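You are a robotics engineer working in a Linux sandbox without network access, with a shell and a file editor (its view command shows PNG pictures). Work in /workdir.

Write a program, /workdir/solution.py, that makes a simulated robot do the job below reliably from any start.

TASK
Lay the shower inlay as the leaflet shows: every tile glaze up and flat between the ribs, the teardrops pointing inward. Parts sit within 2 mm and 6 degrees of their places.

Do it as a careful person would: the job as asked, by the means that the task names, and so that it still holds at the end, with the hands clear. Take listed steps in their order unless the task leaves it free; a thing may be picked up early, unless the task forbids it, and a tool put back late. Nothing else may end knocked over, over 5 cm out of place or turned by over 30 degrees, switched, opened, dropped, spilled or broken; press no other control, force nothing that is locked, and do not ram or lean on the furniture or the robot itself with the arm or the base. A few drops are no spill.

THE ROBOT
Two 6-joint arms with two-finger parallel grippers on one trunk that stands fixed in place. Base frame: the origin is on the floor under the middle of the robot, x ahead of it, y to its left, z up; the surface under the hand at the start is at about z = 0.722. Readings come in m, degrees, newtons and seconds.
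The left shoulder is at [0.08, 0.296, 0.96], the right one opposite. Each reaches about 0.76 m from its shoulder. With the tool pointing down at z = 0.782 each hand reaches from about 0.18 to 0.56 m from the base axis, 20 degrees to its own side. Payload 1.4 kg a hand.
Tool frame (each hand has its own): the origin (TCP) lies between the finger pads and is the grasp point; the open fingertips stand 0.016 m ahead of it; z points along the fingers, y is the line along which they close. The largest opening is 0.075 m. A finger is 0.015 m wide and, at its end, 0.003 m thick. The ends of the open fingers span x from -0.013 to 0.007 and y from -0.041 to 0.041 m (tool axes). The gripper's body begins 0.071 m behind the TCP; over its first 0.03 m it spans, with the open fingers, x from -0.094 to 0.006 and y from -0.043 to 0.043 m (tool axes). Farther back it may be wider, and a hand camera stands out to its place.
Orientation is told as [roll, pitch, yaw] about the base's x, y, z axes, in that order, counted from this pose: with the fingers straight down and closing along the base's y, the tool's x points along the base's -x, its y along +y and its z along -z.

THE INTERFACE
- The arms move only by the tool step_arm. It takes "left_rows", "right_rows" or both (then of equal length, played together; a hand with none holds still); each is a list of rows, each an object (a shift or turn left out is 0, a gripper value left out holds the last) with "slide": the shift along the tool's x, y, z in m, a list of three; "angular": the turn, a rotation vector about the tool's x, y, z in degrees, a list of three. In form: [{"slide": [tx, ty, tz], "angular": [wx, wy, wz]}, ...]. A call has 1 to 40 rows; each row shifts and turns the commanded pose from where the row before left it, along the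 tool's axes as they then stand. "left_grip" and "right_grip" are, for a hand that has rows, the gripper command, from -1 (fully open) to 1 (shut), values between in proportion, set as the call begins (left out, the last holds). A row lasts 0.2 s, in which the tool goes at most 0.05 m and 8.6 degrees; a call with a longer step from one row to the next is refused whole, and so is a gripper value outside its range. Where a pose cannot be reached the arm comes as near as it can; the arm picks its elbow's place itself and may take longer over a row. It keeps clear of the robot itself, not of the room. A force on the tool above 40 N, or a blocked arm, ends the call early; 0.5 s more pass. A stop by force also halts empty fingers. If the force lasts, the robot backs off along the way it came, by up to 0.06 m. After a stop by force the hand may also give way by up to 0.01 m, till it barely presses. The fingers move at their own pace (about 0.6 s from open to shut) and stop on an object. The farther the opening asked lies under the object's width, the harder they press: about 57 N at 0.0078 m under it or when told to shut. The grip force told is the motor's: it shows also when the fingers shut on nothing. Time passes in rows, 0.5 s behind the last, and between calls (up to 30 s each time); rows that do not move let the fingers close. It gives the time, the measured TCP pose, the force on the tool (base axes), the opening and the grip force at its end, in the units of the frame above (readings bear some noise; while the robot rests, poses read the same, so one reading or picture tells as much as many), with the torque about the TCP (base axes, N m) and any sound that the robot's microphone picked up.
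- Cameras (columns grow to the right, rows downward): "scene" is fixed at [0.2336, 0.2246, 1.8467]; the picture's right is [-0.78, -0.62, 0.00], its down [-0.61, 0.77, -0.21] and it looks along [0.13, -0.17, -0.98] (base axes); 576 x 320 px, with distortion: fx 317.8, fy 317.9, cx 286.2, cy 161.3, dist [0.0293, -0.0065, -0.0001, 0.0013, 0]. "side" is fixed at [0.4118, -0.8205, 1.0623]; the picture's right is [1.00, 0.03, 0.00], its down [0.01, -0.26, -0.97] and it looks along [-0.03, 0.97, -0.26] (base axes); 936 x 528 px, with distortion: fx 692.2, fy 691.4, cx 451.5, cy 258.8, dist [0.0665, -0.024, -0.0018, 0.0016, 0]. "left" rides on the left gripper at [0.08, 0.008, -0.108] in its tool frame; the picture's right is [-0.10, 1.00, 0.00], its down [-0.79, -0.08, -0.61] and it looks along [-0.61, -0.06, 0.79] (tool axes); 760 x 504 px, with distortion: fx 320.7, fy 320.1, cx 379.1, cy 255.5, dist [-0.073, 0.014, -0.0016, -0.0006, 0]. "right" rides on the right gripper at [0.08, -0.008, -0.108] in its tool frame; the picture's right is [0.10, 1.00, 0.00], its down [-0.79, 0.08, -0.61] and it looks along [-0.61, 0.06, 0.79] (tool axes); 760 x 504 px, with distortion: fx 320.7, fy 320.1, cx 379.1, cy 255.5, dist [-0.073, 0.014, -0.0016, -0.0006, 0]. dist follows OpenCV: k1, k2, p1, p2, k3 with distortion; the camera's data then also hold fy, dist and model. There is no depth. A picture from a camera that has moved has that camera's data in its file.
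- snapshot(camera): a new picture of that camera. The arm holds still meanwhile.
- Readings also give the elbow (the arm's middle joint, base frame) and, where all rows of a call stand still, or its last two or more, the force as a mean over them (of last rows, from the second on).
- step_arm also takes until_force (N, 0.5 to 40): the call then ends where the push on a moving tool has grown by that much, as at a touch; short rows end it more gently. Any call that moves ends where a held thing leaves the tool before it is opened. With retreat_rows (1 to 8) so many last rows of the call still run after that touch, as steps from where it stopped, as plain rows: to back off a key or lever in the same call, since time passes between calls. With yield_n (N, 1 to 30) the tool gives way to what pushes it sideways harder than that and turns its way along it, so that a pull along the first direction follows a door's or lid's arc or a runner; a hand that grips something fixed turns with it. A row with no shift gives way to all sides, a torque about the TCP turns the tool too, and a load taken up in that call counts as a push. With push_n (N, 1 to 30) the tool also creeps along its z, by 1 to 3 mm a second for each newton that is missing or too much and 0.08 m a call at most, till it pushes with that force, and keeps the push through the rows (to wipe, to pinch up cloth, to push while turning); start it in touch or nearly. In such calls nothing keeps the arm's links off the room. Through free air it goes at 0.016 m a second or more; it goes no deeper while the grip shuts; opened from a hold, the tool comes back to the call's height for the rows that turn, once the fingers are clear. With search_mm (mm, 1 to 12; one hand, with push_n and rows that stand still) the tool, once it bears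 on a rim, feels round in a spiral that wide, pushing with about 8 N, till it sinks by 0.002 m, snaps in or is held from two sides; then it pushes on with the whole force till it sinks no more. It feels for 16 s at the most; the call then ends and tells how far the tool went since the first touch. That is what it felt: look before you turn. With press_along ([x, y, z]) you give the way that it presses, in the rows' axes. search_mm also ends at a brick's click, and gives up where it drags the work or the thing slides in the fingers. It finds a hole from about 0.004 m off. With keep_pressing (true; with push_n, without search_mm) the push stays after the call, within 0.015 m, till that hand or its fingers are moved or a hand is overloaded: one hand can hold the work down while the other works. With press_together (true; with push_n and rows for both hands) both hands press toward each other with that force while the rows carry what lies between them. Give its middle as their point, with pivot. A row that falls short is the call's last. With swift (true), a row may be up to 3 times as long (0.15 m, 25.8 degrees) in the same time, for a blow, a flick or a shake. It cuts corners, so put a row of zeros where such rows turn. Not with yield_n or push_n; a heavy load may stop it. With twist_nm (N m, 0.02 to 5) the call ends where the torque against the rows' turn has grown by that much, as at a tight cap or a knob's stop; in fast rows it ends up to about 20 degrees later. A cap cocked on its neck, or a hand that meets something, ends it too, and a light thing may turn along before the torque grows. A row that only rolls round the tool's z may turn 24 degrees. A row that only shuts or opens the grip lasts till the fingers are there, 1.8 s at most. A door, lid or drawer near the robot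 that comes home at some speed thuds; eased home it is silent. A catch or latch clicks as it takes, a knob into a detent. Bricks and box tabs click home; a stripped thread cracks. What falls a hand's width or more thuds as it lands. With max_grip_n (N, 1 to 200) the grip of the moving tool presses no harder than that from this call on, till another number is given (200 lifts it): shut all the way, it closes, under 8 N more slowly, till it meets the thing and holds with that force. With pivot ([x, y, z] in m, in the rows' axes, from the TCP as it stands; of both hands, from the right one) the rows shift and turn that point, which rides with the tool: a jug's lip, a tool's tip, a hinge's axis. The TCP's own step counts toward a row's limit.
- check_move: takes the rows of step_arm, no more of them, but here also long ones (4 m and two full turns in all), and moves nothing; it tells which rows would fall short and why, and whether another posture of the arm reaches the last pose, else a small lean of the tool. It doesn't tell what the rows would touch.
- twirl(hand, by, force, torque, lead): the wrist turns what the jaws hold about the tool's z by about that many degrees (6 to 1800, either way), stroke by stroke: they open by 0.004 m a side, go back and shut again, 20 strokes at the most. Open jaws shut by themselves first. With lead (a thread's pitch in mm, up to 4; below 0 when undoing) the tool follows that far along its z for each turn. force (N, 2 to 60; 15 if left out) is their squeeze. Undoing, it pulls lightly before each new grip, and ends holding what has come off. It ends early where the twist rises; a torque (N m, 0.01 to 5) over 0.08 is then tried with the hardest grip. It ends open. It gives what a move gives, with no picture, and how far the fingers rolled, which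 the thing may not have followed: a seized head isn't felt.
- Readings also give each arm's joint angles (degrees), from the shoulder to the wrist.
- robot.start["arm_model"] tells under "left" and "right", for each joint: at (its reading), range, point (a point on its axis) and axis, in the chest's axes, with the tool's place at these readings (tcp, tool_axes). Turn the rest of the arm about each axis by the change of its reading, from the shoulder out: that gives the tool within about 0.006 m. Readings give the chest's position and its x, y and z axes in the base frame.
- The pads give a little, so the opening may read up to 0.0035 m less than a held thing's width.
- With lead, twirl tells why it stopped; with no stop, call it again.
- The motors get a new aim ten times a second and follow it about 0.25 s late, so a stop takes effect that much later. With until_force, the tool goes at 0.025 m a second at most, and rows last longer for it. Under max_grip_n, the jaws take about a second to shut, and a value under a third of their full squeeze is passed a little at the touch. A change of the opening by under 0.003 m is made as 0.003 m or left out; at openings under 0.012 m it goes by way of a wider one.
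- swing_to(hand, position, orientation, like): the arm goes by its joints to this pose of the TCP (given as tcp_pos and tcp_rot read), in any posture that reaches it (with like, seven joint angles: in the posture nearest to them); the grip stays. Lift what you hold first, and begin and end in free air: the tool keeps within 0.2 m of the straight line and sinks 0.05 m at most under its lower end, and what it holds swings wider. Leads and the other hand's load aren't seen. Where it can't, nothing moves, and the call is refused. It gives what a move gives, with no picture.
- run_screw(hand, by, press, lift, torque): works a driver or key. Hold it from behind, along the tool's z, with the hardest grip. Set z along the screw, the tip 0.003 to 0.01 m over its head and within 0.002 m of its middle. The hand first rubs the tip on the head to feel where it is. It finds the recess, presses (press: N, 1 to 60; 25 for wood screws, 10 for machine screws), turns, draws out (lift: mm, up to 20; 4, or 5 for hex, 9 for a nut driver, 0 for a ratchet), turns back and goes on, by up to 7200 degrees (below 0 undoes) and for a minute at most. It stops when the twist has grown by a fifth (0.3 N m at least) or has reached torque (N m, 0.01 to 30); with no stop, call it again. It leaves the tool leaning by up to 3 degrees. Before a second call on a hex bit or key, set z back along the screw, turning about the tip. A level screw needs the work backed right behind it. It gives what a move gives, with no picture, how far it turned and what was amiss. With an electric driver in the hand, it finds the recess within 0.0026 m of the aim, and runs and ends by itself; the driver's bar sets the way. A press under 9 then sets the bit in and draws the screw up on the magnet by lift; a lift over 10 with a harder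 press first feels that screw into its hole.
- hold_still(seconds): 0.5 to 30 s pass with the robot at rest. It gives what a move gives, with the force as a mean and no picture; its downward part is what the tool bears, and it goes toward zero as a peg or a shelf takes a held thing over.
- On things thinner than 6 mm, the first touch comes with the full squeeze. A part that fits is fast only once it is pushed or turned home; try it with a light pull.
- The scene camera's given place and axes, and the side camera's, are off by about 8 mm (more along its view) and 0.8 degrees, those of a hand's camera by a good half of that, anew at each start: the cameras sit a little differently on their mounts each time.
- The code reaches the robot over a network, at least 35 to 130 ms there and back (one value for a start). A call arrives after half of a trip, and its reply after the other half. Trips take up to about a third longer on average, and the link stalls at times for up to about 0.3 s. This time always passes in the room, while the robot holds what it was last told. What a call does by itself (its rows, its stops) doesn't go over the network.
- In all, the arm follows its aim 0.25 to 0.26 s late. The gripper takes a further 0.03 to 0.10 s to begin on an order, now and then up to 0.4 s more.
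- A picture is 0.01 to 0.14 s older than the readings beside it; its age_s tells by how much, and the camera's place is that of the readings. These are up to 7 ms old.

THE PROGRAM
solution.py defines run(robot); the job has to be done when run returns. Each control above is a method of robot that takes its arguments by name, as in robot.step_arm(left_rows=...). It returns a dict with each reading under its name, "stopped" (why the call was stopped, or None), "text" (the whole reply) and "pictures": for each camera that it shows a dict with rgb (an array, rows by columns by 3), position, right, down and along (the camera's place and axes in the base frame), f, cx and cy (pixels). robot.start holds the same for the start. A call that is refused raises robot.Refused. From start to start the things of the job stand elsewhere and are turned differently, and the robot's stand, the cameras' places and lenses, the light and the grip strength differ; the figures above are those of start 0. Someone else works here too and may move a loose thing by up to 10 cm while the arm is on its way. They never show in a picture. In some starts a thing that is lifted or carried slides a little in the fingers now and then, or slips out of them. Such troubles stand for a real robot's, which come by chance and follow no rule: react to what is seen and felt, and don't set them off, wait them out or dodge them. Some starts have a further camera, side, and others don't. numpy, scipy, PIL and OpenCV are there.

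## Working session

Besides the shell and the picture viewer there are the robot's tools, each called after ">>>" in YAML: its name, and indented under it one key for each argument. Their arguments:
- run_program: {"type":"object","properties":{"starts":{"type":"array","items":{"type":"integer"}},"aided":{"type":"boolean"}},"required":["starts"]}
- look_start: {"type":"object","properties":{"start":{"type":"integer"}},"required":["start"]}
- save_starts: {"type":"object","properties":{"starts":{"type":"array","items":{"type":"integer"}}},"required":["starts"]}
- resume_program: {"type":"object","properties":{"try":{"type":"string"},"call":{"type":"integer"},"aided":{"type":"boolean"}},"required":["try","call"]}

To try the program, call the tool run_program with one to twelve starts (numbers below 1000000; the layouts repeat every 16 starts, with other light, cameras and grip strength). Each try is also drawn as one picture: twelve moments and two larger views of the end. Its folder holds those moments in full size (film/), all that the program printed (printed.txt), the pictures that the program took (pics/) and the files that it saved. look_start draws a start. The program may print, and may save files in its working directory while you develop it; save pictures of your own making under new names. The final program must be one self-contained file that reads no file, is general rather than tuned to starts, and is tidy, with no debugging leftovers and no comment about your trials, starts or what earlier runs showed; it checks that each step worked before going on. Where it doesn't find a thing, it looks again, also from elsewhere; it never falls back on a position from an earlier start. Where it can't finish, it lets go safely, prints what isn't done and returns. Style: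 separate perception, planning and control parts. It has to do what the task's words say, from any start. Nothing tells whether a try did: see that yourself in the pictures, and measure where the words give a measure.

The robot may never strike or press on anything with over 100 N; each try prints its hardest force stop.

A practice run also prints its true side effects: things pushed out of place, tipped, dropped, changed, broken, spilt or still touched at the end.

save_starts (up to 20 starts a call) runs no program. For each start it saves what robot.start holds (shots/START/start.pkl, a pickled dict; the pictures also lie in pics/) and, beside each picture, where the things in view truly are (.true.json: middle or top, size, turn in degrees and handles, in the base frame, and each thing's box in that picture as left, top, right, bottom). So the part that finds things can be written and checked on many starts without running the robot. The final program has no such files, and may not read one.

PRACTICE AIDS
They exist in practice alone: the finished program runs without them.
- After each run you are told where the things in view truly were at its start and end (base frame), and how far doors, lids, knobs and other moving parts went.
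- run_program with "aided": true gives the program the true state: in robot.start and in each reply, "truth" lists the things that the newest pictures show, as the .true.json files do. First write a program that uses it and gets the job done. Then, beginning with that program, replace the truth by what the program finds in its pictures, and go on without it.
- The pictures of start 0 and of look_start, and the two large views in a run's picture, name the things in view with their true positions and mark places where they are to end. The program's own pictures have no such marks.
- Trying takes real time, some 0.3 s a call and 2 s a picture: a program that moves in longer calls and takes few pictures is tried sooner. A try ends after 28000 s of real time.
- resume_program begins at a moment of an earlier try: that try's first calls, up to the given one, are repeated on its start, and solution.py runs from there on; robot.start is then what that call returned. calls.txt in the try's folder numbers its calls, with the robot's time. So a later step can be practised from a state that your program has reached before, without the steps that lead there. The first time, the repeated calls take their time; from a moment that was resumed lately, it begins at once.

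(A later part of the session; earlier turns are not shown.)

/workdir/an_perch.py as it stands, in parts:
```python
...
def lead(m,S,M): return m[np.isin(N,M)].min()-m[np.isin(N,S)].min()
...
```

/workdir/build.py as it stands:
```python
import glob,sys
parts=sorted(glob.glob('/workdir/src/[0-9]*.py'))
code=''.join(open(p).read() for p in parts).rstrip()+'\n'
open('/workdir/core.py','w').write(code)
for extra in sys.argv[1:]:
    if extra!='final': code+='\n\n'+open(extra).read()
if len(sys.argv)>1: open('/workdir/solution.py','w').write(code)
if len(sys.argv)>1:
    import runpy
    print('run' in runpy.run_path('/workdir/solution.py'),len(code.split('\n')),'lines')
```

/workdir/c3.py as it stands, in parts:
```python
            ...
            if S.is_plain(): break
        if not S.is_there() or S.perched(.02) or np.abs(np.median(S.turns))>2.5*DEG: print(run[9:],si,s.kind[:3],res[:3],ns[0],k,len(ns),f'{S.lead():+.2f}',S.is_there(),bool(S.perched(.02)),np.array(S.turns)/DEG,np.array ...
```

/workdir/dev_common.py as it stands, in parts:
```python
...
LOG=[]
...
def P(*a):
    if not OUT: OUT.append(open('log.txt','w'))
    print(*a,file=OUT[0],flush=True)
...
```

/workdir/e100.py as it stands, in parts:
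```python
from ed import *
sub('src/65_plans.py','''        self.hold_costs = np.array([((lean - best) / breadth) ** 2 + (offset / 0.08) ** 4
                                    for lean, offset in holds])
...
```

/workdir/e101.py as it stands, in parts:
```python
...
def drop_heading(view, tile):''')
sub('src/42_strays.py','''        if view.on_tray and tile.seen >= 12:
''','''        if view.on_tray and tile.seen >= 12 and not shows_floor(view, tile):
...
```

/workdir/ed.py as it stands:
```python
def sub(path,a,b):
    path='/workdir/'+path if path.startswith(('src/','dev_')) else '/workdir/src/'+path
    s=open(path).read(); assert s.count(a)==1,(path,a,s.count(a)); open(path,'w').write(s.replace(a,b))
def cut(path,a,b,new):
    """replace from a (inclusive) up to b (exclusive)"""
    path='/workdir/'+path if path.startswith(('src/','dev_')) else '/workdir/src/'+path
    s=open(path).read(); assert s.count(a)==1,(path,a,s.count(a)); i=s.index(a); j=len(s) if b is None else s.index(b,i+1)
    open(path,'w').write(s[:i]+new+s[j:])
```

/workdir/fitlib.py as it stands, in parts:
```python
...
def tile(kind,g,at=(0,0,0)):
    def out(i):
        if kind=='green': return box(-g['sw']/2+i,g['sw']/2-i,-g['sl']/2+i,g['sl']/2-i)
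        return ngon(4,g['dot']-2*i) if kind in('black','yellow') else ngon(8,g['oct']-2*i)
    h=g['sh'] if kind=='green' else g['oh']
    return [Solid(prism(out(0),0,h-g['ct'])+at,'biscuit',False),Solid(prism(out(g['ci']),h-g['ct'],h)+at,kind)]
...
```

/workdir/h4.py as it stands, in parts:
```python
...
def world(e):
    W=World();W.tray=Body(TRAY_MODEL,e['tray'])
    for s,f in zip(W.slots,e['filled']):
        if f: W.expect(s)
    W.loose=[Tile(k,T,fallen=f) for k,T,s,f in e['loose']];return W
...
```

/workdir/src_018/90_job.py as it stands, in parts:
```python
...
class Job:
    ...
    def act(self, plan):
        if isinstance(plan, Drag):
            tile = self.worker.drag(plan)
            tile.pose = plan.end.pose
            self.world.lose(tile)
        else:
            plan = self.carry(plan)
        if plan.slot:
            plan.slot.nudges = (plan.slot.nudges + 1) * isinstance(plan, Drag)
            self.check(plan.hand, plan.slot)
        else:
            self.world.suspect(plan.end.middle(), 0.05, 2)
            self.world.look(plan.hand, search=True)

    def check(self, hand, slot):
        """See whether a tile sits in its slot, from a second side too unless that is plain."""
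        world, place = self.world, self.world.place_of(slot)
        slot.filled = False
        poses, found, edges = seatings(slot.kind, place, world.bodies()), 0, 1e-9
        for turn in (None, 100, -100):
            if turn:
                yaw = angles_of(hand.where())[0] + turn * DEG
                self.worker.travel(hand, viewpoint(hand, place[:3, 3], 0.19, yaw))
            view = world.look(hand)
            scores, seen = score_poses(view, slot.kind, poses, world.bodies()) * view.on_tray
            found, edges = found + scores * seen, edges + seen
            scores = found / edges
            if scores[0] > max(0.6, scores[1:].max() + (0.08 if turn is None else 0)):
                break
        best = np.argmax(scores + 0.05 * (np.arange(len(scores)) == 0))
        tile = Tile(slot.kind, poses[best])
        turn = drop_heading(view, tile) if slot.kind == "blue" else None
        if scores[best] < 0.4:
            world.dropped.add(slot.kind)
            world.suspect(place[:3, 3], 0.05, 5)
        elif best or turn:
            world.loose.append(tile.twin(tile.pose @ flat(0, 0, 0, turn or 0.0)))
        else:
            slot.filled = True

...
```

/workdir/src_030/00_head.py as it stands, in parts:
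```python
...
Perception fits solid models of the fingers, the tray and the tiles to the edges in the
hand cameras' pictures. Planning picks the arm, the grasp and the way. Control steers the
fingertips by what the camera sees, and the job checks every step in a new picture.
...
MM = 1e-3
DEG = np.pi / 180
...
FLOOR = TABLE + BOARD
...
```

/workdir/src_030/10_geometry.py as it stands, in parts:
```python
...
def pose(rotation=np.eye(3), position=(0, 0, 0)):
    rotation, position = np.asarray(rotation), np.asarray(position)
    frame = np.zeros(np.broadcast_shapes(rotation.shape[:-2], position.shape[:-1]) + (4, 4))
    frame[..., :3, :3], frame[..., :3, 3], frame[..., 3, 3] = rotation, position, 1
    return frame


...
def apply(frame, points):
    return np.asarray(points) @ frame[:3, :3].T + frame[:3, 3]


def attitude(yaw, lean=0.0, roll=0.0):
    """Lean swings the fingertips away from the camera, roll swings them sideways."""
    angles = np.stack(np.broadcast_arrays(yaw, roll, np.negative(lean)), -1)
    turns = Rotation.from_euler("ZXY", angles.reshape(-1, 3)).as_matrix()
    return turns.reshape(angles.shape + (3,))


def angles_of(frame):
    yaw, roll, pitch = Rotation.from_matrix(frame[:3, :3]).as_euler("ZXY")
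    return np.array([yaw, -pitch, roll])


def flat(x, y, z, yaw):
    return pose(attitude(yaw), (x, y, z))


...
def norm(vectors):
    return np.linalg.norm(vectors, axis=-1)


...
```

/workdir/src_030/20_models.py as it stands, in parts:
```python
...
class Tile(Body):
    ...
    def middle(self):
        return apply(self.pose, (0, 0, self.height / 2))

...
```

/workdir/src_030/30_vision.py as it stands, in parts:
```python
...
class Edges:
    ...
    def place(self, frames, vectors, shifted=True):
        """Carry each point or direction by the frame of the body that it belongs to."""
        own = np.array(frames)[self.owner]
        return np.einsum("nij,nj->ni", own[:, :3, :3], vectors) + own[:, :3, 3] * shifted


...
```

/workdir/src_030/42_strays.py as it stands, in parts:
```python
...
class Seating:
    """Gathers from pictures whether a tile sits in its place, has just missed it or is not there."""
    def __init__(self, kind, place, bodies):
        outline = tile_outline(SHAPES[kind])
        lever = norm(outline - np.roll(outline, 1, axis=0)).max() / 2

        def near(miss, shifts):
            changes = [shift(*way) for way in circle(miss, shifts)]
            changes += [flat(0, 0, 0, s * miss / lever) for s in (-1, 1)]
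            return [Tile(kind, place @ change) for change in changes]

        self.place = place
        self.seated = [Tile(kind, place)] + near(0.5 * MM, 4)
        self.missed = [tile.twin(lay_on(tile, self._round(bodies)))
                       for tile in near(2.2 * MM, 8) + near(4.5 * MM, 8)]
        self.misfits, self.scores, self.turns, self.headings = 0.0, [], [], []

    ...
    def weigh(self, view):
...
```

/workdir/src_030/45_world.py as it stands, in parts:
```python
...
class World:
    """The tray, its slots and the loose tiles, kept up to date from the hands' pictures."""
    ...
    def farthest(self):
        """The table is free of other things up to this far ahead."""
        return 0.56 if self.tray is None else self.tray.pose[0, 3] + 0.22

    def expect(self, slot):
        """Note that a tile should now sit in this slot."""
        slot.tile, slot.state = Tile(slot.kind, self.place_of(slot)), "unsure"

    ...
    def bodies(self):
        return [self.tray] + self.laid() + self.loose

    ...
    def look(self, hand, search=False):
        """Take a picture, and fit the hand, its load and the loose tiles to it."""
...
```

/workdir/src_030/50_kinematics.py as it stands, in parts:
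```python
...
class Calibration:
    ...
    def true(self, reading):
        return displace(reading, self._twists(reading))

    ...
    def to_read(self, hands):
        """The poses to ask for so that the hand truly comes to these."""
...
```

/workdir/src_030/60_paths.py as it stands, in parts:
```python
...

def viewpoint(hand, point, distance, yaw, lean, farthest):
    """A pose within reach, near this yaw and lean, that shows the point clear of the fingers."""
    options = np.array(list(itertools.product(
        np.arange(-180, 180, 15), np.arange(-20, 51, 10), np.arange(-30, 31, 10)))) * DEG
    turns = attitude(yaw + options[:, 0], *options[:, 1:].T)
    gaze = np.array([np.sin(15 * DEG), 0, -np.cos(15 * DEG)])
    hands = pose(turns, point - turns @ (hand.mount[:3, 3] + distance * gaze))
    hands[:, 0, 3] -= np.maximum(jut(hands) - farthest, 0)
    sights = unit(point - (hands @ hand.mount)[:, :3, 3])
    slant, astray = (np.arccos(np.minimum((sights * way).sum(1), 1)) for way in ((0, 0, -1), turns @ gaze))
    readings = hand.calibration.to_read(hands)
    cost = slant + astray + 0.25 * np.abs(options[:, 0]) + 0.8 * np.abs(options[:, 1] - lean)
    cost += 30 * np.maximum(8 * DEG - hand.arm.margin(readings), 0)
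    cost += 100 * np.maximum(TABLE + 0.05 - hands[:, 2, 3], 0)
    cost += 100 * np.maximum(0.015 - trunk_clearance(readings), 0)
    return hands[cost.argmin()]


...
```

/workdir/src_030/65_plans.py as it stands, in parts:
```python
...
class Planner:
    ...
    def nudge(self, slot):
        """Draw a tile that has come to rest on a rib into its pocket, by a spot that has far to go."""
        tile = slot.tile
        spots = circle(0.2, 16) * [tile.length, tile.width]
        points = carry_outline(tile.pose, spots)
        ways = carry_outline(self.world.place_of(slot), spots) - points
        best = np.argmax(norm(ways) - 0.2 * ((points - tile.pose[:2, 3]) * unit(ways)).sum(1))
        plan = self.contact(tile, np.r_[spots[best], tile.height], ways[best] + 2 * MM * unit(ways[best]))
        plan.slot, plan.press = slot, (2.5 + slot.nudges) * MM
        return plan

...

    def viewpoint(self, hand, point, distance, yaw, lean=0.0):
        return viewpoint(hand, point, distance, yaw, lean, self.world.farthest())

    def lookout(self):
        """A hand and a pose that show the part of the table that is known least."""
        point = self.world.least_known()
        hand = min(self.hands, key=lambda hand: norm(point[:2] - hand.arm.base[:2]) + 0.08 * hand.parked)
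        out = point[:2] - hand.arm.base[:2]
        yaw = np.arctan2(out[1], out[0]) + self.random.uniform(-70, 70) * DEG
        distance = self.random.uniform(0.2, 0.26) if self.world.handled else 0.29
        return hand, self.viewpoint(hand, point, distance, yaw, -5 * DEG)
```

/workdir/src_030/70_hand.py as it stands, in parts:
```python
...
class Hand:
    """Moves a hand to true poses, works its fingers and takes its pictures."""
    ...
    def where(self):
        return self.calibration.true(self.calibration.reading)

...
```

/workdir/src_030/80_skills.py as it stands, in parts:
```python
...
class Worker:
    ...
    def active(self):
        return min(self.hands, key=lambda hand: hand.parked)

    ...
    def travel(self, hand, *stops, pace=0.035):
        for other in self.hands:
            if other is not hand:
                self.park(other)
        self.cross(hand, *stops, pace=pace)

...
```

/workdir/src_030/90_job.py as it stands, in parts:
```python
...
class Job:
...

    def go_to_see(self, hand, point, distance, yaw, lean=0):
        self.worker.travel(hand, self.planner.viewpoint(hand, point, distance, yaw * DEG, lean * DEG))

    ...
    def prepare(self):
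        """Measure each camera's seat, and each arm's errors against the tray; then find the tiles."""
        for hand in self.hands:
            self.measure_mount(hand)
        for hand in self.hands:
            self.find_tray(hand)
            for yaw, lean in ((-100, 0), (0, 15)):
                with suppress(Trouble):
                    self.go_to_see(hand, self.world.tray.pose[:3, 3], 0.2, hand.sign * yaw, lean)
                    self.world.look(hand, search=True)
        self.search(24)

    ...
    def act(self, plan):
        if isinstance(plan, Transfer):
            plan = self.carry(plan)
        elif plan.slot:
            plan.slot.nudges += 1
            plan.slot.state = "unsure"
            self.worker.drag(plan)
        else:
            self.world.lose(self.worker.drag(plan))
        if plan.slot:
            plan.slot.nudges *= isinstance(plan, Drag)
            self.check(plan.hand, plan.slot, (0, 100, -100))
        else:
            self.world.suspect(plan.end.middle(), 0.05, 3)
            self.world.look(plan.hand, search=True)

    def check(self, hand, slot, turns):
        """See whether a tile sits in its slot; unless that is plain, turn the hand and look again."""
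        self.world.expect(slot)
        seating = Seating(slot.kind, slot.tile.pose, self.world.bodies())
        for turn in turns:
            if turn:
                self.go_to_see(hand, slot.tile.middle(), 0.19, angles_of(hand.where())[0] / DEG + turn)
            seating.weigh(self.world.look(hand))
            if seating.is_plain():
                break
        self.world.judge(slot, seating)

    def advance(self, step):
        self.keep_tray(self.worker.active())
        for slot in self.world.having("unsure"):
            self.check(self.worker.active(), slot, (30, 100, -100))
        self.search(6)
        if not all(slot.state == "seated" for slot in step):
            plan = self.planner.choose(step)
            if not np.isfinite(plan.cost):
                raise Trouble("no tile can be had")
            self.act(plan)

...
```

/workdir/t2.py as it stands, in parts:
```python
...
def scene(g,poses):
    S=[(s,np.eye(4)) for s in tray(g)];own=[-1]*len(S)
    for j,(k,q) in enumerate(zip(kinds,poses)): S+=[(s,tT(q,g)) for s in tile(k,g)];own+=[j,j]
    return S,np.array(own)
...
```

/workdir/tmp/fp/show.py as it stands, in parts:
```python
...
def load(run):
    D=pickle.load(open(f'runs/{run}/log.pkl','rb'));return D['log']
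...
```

```bash
cd /workdir && cat > e102.py <<'E'
from ed import *
sub('src/42_strays.py','for tile in near(2.2 * MM, 8) + near(4.5 * MM, 8)]','for miss in (1.2, 2.2, 4.5) for tile in near(miss * MM, 8)]')
cut('src/60_paths.py','def viewpoint(hand','    options = np.array','''def viewpoint(hand, point, distance, yaw, slant, farthest):
    """A pose within reach that shows the point clear of the fingers, from about this yaw and slant."""
''')
sub('src/60_paths.py','''    slant, astray = (np.arccos(np.minimum((sights * way).sum(1), 1)) for way in ((0, 0, -1), turns @ gaze))
    readings = hand.calibration.to_read(hands)
    cost = slant + astray + 0.25 * np.abs(options[:, 0]) + 0.8 * np.abs(options[:, 1] - lean)
''','''    wanted = attitude(yaw) @ [np.sin(slant), 0, -np.cos(slant)]
    readings = hand.calibration.to_read(hands)
    cost = sum(np.arccos(np.minimum((sights * way).sum(1), 1)) for way in (wanted, turns @ gaze))
    cost += 0.25 * np.abs(options[:, 0]) + 0.8 * np.abs(options[:, 1] - 0.6 * slant)
''')
sub('src/65_plans.py','''    def viewpoint(self, hand, point, distance, yaw, lean=0.0):
        return viewpoint(hand, point, distance, yaw, lean, self.world.farthest())''','''    def viewpoint(self, hand, point, distance, yaw, slant=0.0):
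        return viewpoint(hand, point, distance, yaw, slant, self.world.farthest())''')
sub('src/65_plans.py','self.viewpoint(hand, point, distance, yaw, -5 * DEG)','self.viewpoint(hand, point, distance, yaw)')
sub('src/65_plans.py','''        plan.slot, plan.press = slot, (2.5 + slot.nudges) * MM
''','''        sink = apply(tile.pose, (*spots[best], tile.height))[2] - FLOOR - tile.height
        plan.slot, plan.press = slot, np.clip(sink, 2 * MM, 5 * MM) + (2 + slot.nudges) * MM
''')
sub('src/90_job.py','''    def go_to_see(self, hand, point, distance, yaw, lean=0):
        self.worker.travel(hand, self.planner.viewpoint(hand, point, distance, yaw * DEG, lean * DEG))''','''    def go_to_see(self, hand, point, distance, yaw, slant=0):
        self.worker.travel(hand, self.planner.viewpoint(hand, point, distance, yaw * DEG, slant * DEG))''')
sub('src/90_job.py','for yaw, lean in ((-100, 0), (0, 15)):','for yaw in (-100, 0):')
sub('src/90_job.py','0.2, hand.sign * yaw, lean)','0.2, hand.sign * yaw)')
sub('src/90_job.py','self.check(plan.hand, plan.slot, (0, 100, -100))','self.check(plan.hand, plan.slot)')
cut('src/90_job.py','    def check(self','            seating.weigh(self.world.look(hand))','''    def check(self, hand, slot):
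        """See whether a tile sits in its slot; unless that is plain, look at a slant from both sides."""
        self.world.expect(slot)
        seating = Seating(slot.kind, slot.tile.pose, self.world.bodies())
        far_side = -np.copysign(90, angles_of(hand.where())[0])
        for yaw in (None, far_side, -far_side):
            if yaw:
                self.go_to_see(hand, slot.tile.middle(), 0.18, yaw, 38)
''')
sub('src/90_job.py','''            self.check(self.worker.active(), slot, (30, 100, -100))
''','''            self.go_to_see(self.worker.active(), slot.tile.middle(), 0.18, 0, 25)
            self.check(self.worker.active(), slot)
''')
E
PYTHONPATH=. python e102.py && python - <<'E'
import pickle
d=pickle.load(open('/workdir/shots/0/start.pkl','rb')) if __import__('os').path.exists('/workdir/shots/0/start.pkl') else None
import glob,json
f=glob.glob('/workdir/shots/*/pics/*scene.true.json')[0];t=json.load(open(f));print(str(t)[:700])
E
ls dev_*; grep -n truth dev_*.py | cut -c1-200 | head
```

```text
{'time_s': 0.0, 'things': [{'name': 'teardrop tile', 'centre': [0.26, -0.304, 0.727], 'size': [0.054, 0.054, 0.01], 'yaw': -47.0, 'tilt': 0, 'foot_top_z': [0.722, 0.732], 'box': [370, 160, 387, 177]}, {'name': 'white octagon tile', 'centre': [0.521, -0.102, 0.727], 'size': [0.054, 0.054, 0.01], 'yaw': -60.0, 'tilt': 0, 'foot_top_z': [0.722, 0.732], 'box': [285, 130, 300, 145]}, {'name': 'white octagon tile', 'centre': [0.332, 0.296, 0.727], 'size': [0.054, 0.054, 0.01], 'yaw': -79.0, 'tilt': 0, 'foot_top_z': [0.722, 0.732], 'box': [208, 229, 225, 246]}, {'name': 'teardrop tile', 'centre': [0.237, 0.179, 0.727], 'size': [0.054, 0.054, 0.01], 'yaw': 112.0, 'tilt': 0, 'foot_top_z': [0.722, 0.73
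dev_a.py
dev_b.py
dev_c.py
dev_common.py
dev_d.py
dev_e.py
dev_f.py
dev_g.py
dev_h.py
dev_i.py
dev_s.py
dev_survey.py
dev_common.py:34:def save(robot): pickle.dump(dict(log=LOG,truth=robot.start.get('truth')),open('log.pkl','wb'))
dev_survey.py:53:    pickle.dump(dict(log=LOG,truth=robot.start.get('truth')),open('log.pkl','wb'))
```

```bash
cd /workdir && cat > dev_perch.py <<'E'
RNG=np.random.default_rng(int(time.time()*1000)%2**31)
TRUTH=[[]]
def _picture(self):
    r=self.robot.snapshot(camera=self.side);t=r.get('truth')
    TRUTH[0]=(t.get('things',[]) if isinstance(t,dict) else t) or []
    return r['pictures'][self.side]
Hand._picture=_picture
_descent=descent
def descent(hand,plan,world):
    st=_descent(hand,plan,world);s=plan.slot
    if s and hand.load.shape!='strip' and s.failures==0:
        if not hasattr(s,'off'):
            a=RNG.uniform(0,2*np.pi);dot=hand.load.shape=='dot'
            r=RNG.uniform(1.2,2.4)*MM*(dot or RNG.random()<.2)
            s.off=flat(r*np.cos(a),r*np.sin(a),0,RNG.uniform(-5,5)*DEG*(r>0)*(1 if dot else .3));P('OFF',r/MM)
        for x in st: x.pose=x.pose@s.off
    return st
def truth_at(place):
    c=[t for t in TRUTH[0] if norm(np.array(t['centre'][:2])-place[:2,3])<.02]
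    return (c[0]['centre'][2],c[0]['tilt'],c[0]['yaw']) if c else None
_w2=Seating.weigh
def weigh2(self,view):
    _w2(self,view);self.truth=truth_at(self.place) or getattr(self,'truth',None)
    self.hist=getattr(self,'hist',[])+[np.array(self.misfits)]
Seating.weigh=weigh2
_j2=World.judge
JUDGED=[]
def judge2(self,slot,S):
    n=slot.nudges;_j2(self,slot,S);P('TRUE',self.slots.index(slot),slot.kind,n,slot.state,f'{S.lead():+.2f}',len(S.hist),S.truth)
    JUDGED.append(dict(k=self.slots.index(slot),kind=slot.kind,nudges=n,state=slot.state,hist=S.hist,truth=S.truth,turns=S.turns,scores=S.scores,n=len(LOG)))
World.judge=judge2
_save=save
def save(robot):
    _save(robot);pickle.dump(JUDGED,open('judged.pkl','wb'))
E
python build.py dev_common.py dev_perch.py
```

```text
True 2765 lines
```

>>> run_program:
  starts: [0,2,3,4,9,10,12,8]
  aided: true

```text
start 0: the program ran to its end; ended at 1086 s after 721 calls; force stops 0; side effects: none; picture: runs/031_start0/film.png
truly, at the start (base frame, m): teardrop tile middle [0.288, -0.143, 0.727], turned 15.0 degrees; white octagon tile middle [0.486, -0.044, 0.727], turned -91.0 degrees; white octagon tile middle [0.385, 0.423, 0.727], turned -92.0 degrees; teardrop tile middle [0.299, 0.321, 0.727], turned 90.0 degrees; white octagon tile middle [0.295, -0.026, 0.727], turned -79.0 degrees; red octagon tile middle [0.565, -0.144, 0.727], turned -90.0 degrees; red octagon tile middle [0.261, 0.401, 0.727], turned -104.0 degrees; white octagon tile middle [0.408, -0.059, 0.727], turned -89.0 degrees; teardrop tile middle [0.612, 0.214, 0.727], turned -149.0 degrees; white octagon tile middle [0.498, 0.342, 0.727], turned -88.0 degrees; white octagon tile middle [0.461, 0.421, 0.727], turned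 -79.0 degrees; teardrop tile middle [0.411, -0.144, 0.727], turned -172.0 degrees; black dot tile middle [0.349, -0.244, 0.727], turned -110.0 degrees; yellow dot tile middle [0.373, 0.536, 0.727], turned -71.0 degrees; black dot tile middle [0.279, -0.239, 0.727], turned -84.0 degrees; black dot tile middle [0.366, 0.481, 0.727], turned -65.0 degrees
truly, at the end (base frame, m): teardrop tile middle [0.342, 0.055, 0.739], turned 44.0 degrees; white octagon tile middle [0.4, 0.055, 0.739], turned -90.0 degrees; white octagon tile middle [0.343, 0.168, 0.739], turned -90.0 degrees; teardrop tile middle [0.343, 0.226, 0.739], turned -45.0 degrees; white octagon tile middle [0.457, 0.169, 0.739], turned -91.0 degrees; red octagon tile middle [0.4, 0.112, 0.739], turned -1.0 degrees; red octagon tile middle [0.4, 0.169, 0.739], turned -91.0 degrees; white octagon tile middle [0.342, 0.111, 0.739], turned -90.0 degrees; teardrop tile middle [0.458, 0.225, 0.739], turned -135.0 degrees; white octagon tile middle [0.457, 0.111, 0.739], turned -90.0 degrees; white octagon tile middle [0.4, 0.226, 0.739], turned -91.0 degrees; teardrop tile middle [0.457, 0.055, 0.739], turned 135.0 degrees; black dot tile middle [0.372, 0.197, 0.739], turned -135.0 degrees; yellow dot tile middle [0.428, 0.14, 0.739], turned -47.0 degrees; black dot tile middle [0.371, 0.083, 0.739], turned -45.0 degrees; black dot tile middle [0.428, 0.198, 0.739], turned -45.0 degrees
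The inlay is laid.

start 2: the program ran to its end; ended at 1152 s after 670 calls; force stops 0; side effects: none; picture: runs/031_start2/film.png
truly, at the start (base frame, m): teardrop tile middle [0.315, -0.192, 0.727], turned -179.0 degrees; white octagon tile middle [0.536, -0.096, 0.727], turned 18.0 degrees; white octagon tile middle [0.398, 0.371, 0.727], turned -89.0 degrees; teardrop tile middle [0.265, 0.261, 0.727], turned 100.0 degrees; white octagon tile middle [0.272, -0.108, 0.727], turned -88.0 degrees; red octagon tile middle [0.545, -0.206, 0.727], turned -84.0 degrees; red octagon tile middle [0.285, 0.348, 0.727], turned -177.0 degrees; white octagon tile middle [0.424, -0.105, 0.727], turned -99.0 degrees; teardrop tile middle [0.472, 0.255, 0.727], turned 1.0 degrees; white octagon tile middle [0.384, 0.284, 0.727], turned -100.0 degrees; white octagon tile middle [0.529, 0.39, 0.727], turned -92.0 degrees; teardrop tile middle [0.449, -0.206, 0.727], turned -89.0 degrees; black dot tile middle [0.374, -0.23, 0.727], turned -109.0 degrees; yellow dot tile middle [0.47, 0.383, 0.727], turned -17.0 degrees; black dot tile middle [0.384, -0.287, 0.727], turned -120.0 degrees; black dot tile middle [0.459, 0.479, 0.727], turned -64.0 degrees
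truly, at the end (base frame, m): teardrop tile middle [0.343, 0.004, 0.739], turned 45.0 degrees; white octagon tile middle [0.457, 0.061, 0.739], turned 0.0 degrees; white octagon tile middle [0.457, 0.119, 0.739], turned -90.0 degrees; teardrop tile middle [0.457, 0.176, 0.739], turned -135.0 degrees; white octagon tile middle [0.343, 0.062, 0.739], turned -90.0 degrees; red octagon tile middle [0.401, 0.062, 0.739], turned -90.0 degrees; red octagon tile middle [0.4, 0.118, 0.739], turned 180.0 degrees; white octagon tile middle [0.4, 0.004, 0.739], turned -90.0 degrees; teardrop tile middle [0.343, 0.176, 0.739], turned -45.0 degrees; white octagon tile middle [0.343, 0.119, 0.739], turned -91.0 degrees; white octagon tile middle [0.4, 0.175, 0.739], turned -90.0 degrees; teardrop tile middle [0.457, 0.004, 0.739], turned 136.0 degrees; black dot tile middle [0.371, 0.033, 0.739], turned -136.0 degrees; yellow dot tile middle [0.428, 0.09, 0.739], turned -45.0 degrees; black dot tile middle [0.372, 0.147, 0.739], turned -135.0 degrees; black dot tile middle [0.429, 0.147, 0.739], turned -43.0 degrees
The inlay is laid.

start 3: the program ran to its end; ended at 907 s after 532 calls; force stops 0; side effects: none; picture: runs/031_start3/film.png
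truly, at the start (base frame, m): teardrop tile middle [0.26, -0.304, 0.727], turned -47.0 degrees; white octagon tile middle [0.521, -0.102, 0.727], turned -60.0 degrees; white octagon tile middle [0.332, 0.296, 0.727], turned -79.0 degrees; teardrop tile middle [0.237, 0.179, 0.727], turned 112.0 degrees; white octagon tile middle [0.23, -0.215, 0.727], turned -94.0 degrees; red octagon tile middle [0.507, -0.312, 0.727], turned -129.0 degrees; red octagon tile middle [0.232, 0.27, 0.727], turned -109.0 degrees; white octagon tile middle [0.448, -0.223, 0.727], turned -66.0 degrees; teardrop tile middle [0.546, 0.132, 0.727], turned 152.0 degrees; white octagon tile middle [0.404, 0.165, 0.727], turned -77.0 degrees; white octagon tile middle [0.424, 0.262, 0.727], turned -102.0 degrees; teardrop tile middle [0.318, -0.206, 0.727], turned -103.0 degrees; black dot tile middle [0.42, -0.337, 0.727], turned -51.0 degrees; yellow dot tile middle [0.385, 0.367, 0.727], turned -54.0 degrees; black dot tile middle [0.209, -0.397, 0.727], turned -64.0 degrees; black dot tile middle [0.302, 0.383, 0.727], turned -99.0 degrees
truly, at the end (base frame, m): teardrop tile middle [0.292, 0.076, 0.739], turned -44.0 degrees; white octagon tile middle [0.407, -0.039, 0.739], turned -45.0 degrees; white octagon tile middle [0.292, 0.018, 0.739], turned -90.0 degrees; teardrop tile middle [0.292, -0.095, 0.739], turned 45.0 degrees; white octagon tile middle [0.293, -0.038, 0.739], turned -90.0 degrees; red octagon tile middle [0.349, -0.038, 0.739], turned -134.0 degrees; red octagon tile middle [0.35, 0.018, 0.739], turned -136.0 degrees; white octagon tile middle [0.35, -0.095, 0.739], turned -45.0 degrees; teardrop tile middle [0.406, 0.076, 0.739], turned -135.0 degrees;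 white octagon tile middle [0.407, 0.019, 0.739], turned -89.0 degrees; white octagon tile middle [0.35, 0.076, 0.739], turned -90.0 degrees; teardrop tile middle [0.407, -0.095, 0.739], turned 135.0 degrees; black dot tile middle [0.379, 0.047, 0.739], turned -45.0 degrees; yellow dot tile middle [0.379, -0.009, 0.739], turned -45.0 degrees; black dot tile middle [0.321, -0.067, 0.739], turned -47.0 degrees; black dot tile middle [0.321, 0.047, 0.739], turned -136.0 degrees
The inlay is laid.

start 4: the program ran to its end; ended at 907 s after 525 calls; force stops 0; side effects: none; picture: runs/031_start4/film.png
truly, at the start (base frame, m): teardrop tile middle [0.281, -0.165, 0.727], turned -178.0 degrees; white octagon tile middle [0.477, -0.042, 0.727], turned -103.0 degrees; white octagon tile middle [0.409, 0.445, 0.727], turned -89.0 degrees; teardrop tile middle [0.298, 0.318, 0.727], turned 57.0 degrees; white octagon tile middle [0.265, -0.086, 0.727], turned -100.0 degrees; red octagon tile middle [0.502, -0.148, 0.727], turned -88.0 degrees; red octagon tile middle [0.32, 0.428, 0.727], turned 150.0 degrees; white octagon tile middle [0.365, -0.033, 0.727], turned -83.0 degrees; teardrop tile middle [0.495, 0.317, 0.727], turned -161.0 degrees; white octagon tile middle [0.383, 0.34, 0.727], turned -80.0 degrees; white octagon tile middle [0.531, 0.418, 0.727], turned -96.0 degrees; teardrop tile middle [0.377, -0.149, 0.727], turned 19.0 degrees; black dot tile middle [0.374, -0.261, 0.727], turned -76.0 degrees; yellow dot tile middle [0.473, 0.451, 0.727], turned -108.0 degrees; black dot tile middle [0.423, -0.26, 0.727], turned -108.0 degrees; black dot tile middle [0.483, 0.507, 0.727], turned 22.0 degrees
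truly, at the end (base frame, m): teardrop tile middle [0.457, 0.055, 0.739], turned 135.0 degrees; white octagon tile middle [0.4, 0.055, 0.739], turned -90.0 degrees; white octagon tile middle [0.457, 0.168, 0.739], turned -89.0 degrees; teardrop tile middle [0.343, 0.225, 0.739], turned -45.0 degrees; white octagon tile middle [0.343, 0.112, 0.739], turned -90.0 degrees; red octagon tile middle [0.4, 0.111, 0.739], turned -89.0 degrees; red octagon tile middle [0.4, 0.168, 0.739], turned 135.0 degrees; white octagon tile middle [0.4, 0.225, 0.739], turned -90.0 degrees; teardrop tile middle [0.457, 0.225, 0.739], turned -135.0 degrees; white octagon tile middle [0.342, 0.168, 0.739], turned -90.0 degrees; white octagon tile middle [0.456, 0.111, 0.739], turned -90.0 degrees; teardrop tile middle [0.343, 0.055, 0.739], turned 44.0 degrees; black dot tile middle [0.371, 0.082, 0.739], turned -43.0 degrees; yellow dot tile middle [0.428, 0.14, 0.739], turned -136.0 degrees; black dot tile middle [0.371, 0.197, 0.739], turned -135.0 degrees; black dot tile middle [0.428, 0.197, 0.739], turned 46.0 degrees
The inlay is laid.

start 9: the program ran to its end; ended at 2467 s after 1166 calls; force stops 0; side effects: none; picture: runs/031_start9/film.png
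truly, at the start (base frame, m): teardrop tile middle [0.227, -0.229, 0.727], turned -180.0 degrees; white octagon tile middle [0.529, -0.036, 0.727], turned -62.0 degrees; white octagon tile middle [0.339, 0.34, 0.727], turned -82.0 degrees; teardrop tile middle [0.215, 0.222, 0.727], turned 98.0 degrees; white octagon tile middle [0.243, -0.141, 0.727], turned -98.0 degrees; red octagon tile middle [0.457, -0.144, 0.727], turned -102.0 degrees; red octagon tile middle [0.242, 0.324, 0.727], turned -107.0 degrees; white octagon tile middle [0.348, -0.146, 0.727], turned -98.0 degrees; teardrop tile middle [0.448, 0.242, 0.727], turned -175.0 degrees; white octagon tile middle [0.325, 0.226, 0.727], turned -160.0 degrees; white octagon tile middle [0.442, 0.34, 0.727], turned -103.0 degrees; teardrop tile middle [0.474, -0.243, 0.727], turned -92.0 degrees; black dot tile middle [0.362, -0.274, 0.727], turned -50.0 degrees; yellow dot tile middle [0.381, 0.41, 0.727], turned -96.0 degrees; black dot tile middle [0.234, -0.337, 0.727], turned -77.0 degrees; black dot tile middle [0.418, 0.445, 0.727], turned -89.0 degrees
truly, at the end (base frame, m): teardrop tile middle [0.407, -0.045, 0.739], turned 135.0 degrees; white octagon tile middle [0.407, 0.011, 0.739], turned -45.0 degrees; white octagon tile middle [0.35, 0.126, 0.739], turned -89.0 degrees; teardrop tile middle [0.293, -0.045, 0.739], turned 45.0 degrees; white octagon tile middle [0.293, 0.012, 0.739], turned -90.0 degrees; red octagon tile middle [0.35, 0.012, 0.739], turned -90.0 degrees; red octagon tile middle [0.35, 0.068, 0.739], turned -90.0 degrees; white octagon tile middle [0.293, 0.069, 0.739], turned -45.0 degrees; teardrop tile middle [0.407, 0.126, 0.739], turned -135.0 degrees; white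 octagon tile middle [0.349, -0.045, 0.739], turned -180.0 degrees; white octagon tile middle [0.408, 0.069, 0.739], turned -89.0 degrees; teardrop tile middle [0.293, 0.126, 0.739], turned -44.0 degrees; black dot tile middle [0.321, -0.015, 0.741], turned -45.0 degrees; yellow dot tile middle [0.378, 0.04, 0.739], turned -133.0 degrees; black dot tile middle [0.322, 0.097, 0.739], turned -137.0 degrees; black dot tile middle [0.379, 0.097, 0.739], turned -45.0 degrees
Not done: black tile at (-28, -57) mm in the tray (empty).

start 10: the program ran to its end; ended at 901 s after 531 calls; force stops 0; side effects: none; picture: runs/031_start10/film.png
truly, at the start (base frame, m): teardrop tile middle [0.279, -0.264, 0.727], turned 177.0 degrees; white octagon tile middle [0.495, -0.123, 0.727], turned -85.0 degrees; white octagon tile middle [0.393, 0.333, 0.727], turned 114.0 degrees; teardrop tile middle [0.293, 0.241, 0.727], turned 119.0 degrees; white octagon tile middle [0.33, -0.135, 0.727], turned -106.0 degrees; red octagon tile middle [0.504, -0.227, 0.727], turned -105.0 degrees; red octagon tile middle [0.3, 0.325, 0.727], turned -101.0 degrees; white octagon tile middle [0.41, -0.179, 0.727], turned 96.0 degrees; teardrop tile middle [0.527, 0.229, 0.727], turned -169.0 degrees; white octagon tile middle [0.43, 0.248, 0.727], turned -98.0 degrees; white octagon tile middle [0.517, 0.332, 0.727], turned -92.0 degrees; teardrop tile middle [0.368, -0.263, 0.727], turned 160.0 degrees; black dot tile middle [0.377, -0.341, 0.727], turned -84.0 degrees; yellow dot tile middle [0.399, 0.44, 0.727], turned -79.0 degrees; black dot tile middle [0.276, -0.206, 0.727], turned -129.0 degrees; black dot tile middle [0.53, 0.394, 0.727], turned -118.0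 degrees
truly, at the end (base frame, m): teardrop tile middle [0.457, -0.045, 0.739], turned 135.0 degrees; white octagon tile middle [0.4, -0.046, 0.739], turned -90.0 degrees; white octagon tile middle [0.343, 0.068, 0.739], turned 135.0 degrees; teardrop tile middle [0.457, 0.126, 0.739], turned -134.0 degrees; white octagon tile middle [0.457, 0.012, 0.739], turned -90.0 degrees; red octagon tile middle [0.4, 0.011, 0.739], turned -91.0 degrees; red octagon tile middle [0.4, 0.069, 0.739], turned -90.0 degrees; white octagon tile middle [0.343, 0.012, 0.739], turned 90.0 degrees; teardrop tile middle [0.343, 0.125, 0.739], turned -46.0 degrees; white octagon tile middle [0.4, 0.126, 0.739], turned -90.0 degrees; white octagon tile middle [0.457, 0.068, 0.739], turned -91.0 degrees; teardrop tile middle [0.343, -0.045, 0.739], turned 46.0 degrees; black dot tile middle [0.371, -0.017, 0.739], turned -45.0 degrees; yellow dot tile middle [0.429, 0.04, 0.739], turned -42.0 degrees; black dot tile middle [0.371, 0.096, 0.739], turned -136.0 degrees; black dot tile middle [0.429, 0.097, 0.739], turned -134.0 degrees
The inlay is laid.

start 12: the program ran to its end; ended at 965 s after 608 calls; force stops 0; side effects: none; picture: runs/031_start12/film.png
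truly, at the start (base frame, m): teardrop tile middle [0.266, -0.347, 0.727], turned -174.0 degrees; white octagon tile middle [0.475, -0.248, 0.727], turned -80.0 degrees; white octagon tile middle [0.348, 0.244, 0.727], turned -83.0 degrees; teardrop tile middle [0.24, 0.123, 0.727], turned 55.0 degrees; white octagon tile middle [0.281, -0.233, 0.727], turned -83.0 degrees; red octagon tile middle [0.459, -0.33, 0.727], turned -88.0 degrees; red octagon tile middle [0.212, 0.239, 0.727], turned -96.0 degrees; white octagon tile middle [0.369, -0.23, 0.727], turned 17.0 degrees; teardrop tile middle [0.423, 0.126, 0.727], turned -166.0 degrees; white octagon tile middle [0.337, 0.159, 0.727], turned -88.0 degrees; white octagon tile middle [0.439, 0.205, 0.727], turned -98.0 degrees; teardrop tile middle [0.369, -0.35, 0.727], turned 142.0 degrees; black dot tile middle [0.31, -0.428, 0.727], turned -74.0 degrees; yellow dot tile middle [0.468, 0.333, 0.727], turned -114.0 degrees; black dot tile middle [0.2, -0.281, 0.727], turned -136.0 degrees; black dot tile middle [0.358, 0.313, 0.727], turned 36.0 degrees
truly, at the end (base frame, m): teardrop tile middle [0.407, 0.026, 0.739], turned -135.0 degrees; white octagon tile middle [0.407, -0.032, 0.739], turned -90.0 degrees; white octagon tile middle [0.293, -0.031, 0.739], turned -89.0 degrees; teardrop tile middle [0.293, -0.145, 0.739], turned 45.0 degrees; white octagon tile middle [0.35, -0.146, 0.739], turned -91.0 degrees; red octagon tile middle [0.35, -0.089, 0.739], turned -90.0 degrees; red octagon tile middle [0.35, -0.032, 0.739], turned 180.0 degrees; white octagon tile middle [0.407, -0.088, 0.739], turned 0.0 degrees; teardrop tile middle [0.293, 0.025, 0.739], turned -45.0 degrees; white octagon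 tile middle [0.293, -0.089, 0.739], turned -90.0 degrees; white octagon tile middle [0.349, 0.025, 0.739], turned -90.0 degrees; teardrop tile middle [0.407, -0.145, 0.739], turned 135.0 degrees; black dot tile middle [0.322, -0.118, 0.739], turned -45.0 degrees; yellow dot tile middle [0.379, -0.06, 0.739], turned -134.0 degrees; black dot tile middle [0.321, -0.004, 0.739], turned -135.0 degrees; black dot tile middle [0.379, -0.003, 0.739], turned 45.0 degrees
The inlay is laid.

start 8: the program ran to its end; ended at 2640 s after 1231 calls; force stops 0; side effects: none; picture: runs/031_start8/film.png
truly, at the start (base frame, m): teardrop tile middle [0.412, -0.213, 0.727], turned 6.0 degrees; white octagon tile middle [0.613, -0.099, 0.727], turned -92.0 degrees; white octagon tile middle [0.496, 0.368, 0.727], turned -78.0 degrees; teardrop tile middle [0.367, 0.28, 0.727], turned 102.0 degrees; white octagon tile middle [0.369, -0.09, 0.727], turned -81.0 degrees; red octagon tile middle [0.58, -0.184, 0.727], turned -80.0 degrees; red octagon tile middle [0.359, 0.386, 0.727], turned -100.0 degrees; white octagon tile middle [0.475, -0.076, 0.727], turned -86.0 degrees; teardrop tile middle [0.578, 0.268, 0.727], turned -152.0 degrees; white octagon tile middle [0.472, 0.281, 0.727], turned -98.0 degrees; white octagon tile middle [0.582, 0.377, 0.727], turned -121.0 degrees; teardrop tile middle [0.5, -0.194, 0.727], turned -96.0 degrees; black dot tile middle [0.531, -0.27, 0.727], turned 170.0 degrees; yellow dot tile middle [0.54, 0.497, 0.727], turned -104.0 degrees; black dot tile middle [0.35, -0.19, 0.727], turned -56.0 degrees; black dot tile middle [0.452, 0.459, 0.727], turned -131.0 degrees
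truly, at the end (base frame, m): teardrop tile middle [0.557, 0.004, 0.739], turned 135.0 degrees; white octagon tile middle [0.5, 0.004, 0.739], turned -46.0 degrees; white octagon tile middle [0.443, 0.118, 0.739], turned -90.0 degrees; teardrop tile middle [0.557, 0.175, 0.739], turned -136.0 degrees; white octagon tile middle [0.5, 0.175, 0.739], turned -90.0 degrees; red octagon tile middle [0.501, 0.061, 0.739], turned -90.0 degrees; red octagon tile middle [0.5, 0.118, 0.739], turned -90.0 degrees; white octagon tile middle [0.443, 0.061, 0.739], turned -90.0 degrees; teardrop tile middle [0.443, 0.175, 0.739], turned -43.0 degrees; white octagon tile middle [0.557, 0.061, 0.739], turned -135.0 degrees; white octagon tile middle [0.557, 0.118, 0.739], turned -135.0 degrees; teardrop tile middle [0.443, 0.003, 0.739], turned 44.0 degrees; black dot tile middle [0.472, 0.032, 0.739], turned -135.0 degrees; yellow dot tile middle [0.529, 0.09, 0.739], turned -135.0 degrees; black dot tile middle [0.529, 0.146, 0.739], turned -44.0 degrees; black dot tile middle [0.472, 0.147, 0.739], turned -136.0 degrees
Not done: green tile at (94, 0) mm in the tray (empty).
Not done: black tile at (28, -57) mm in the tray (empty).
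```

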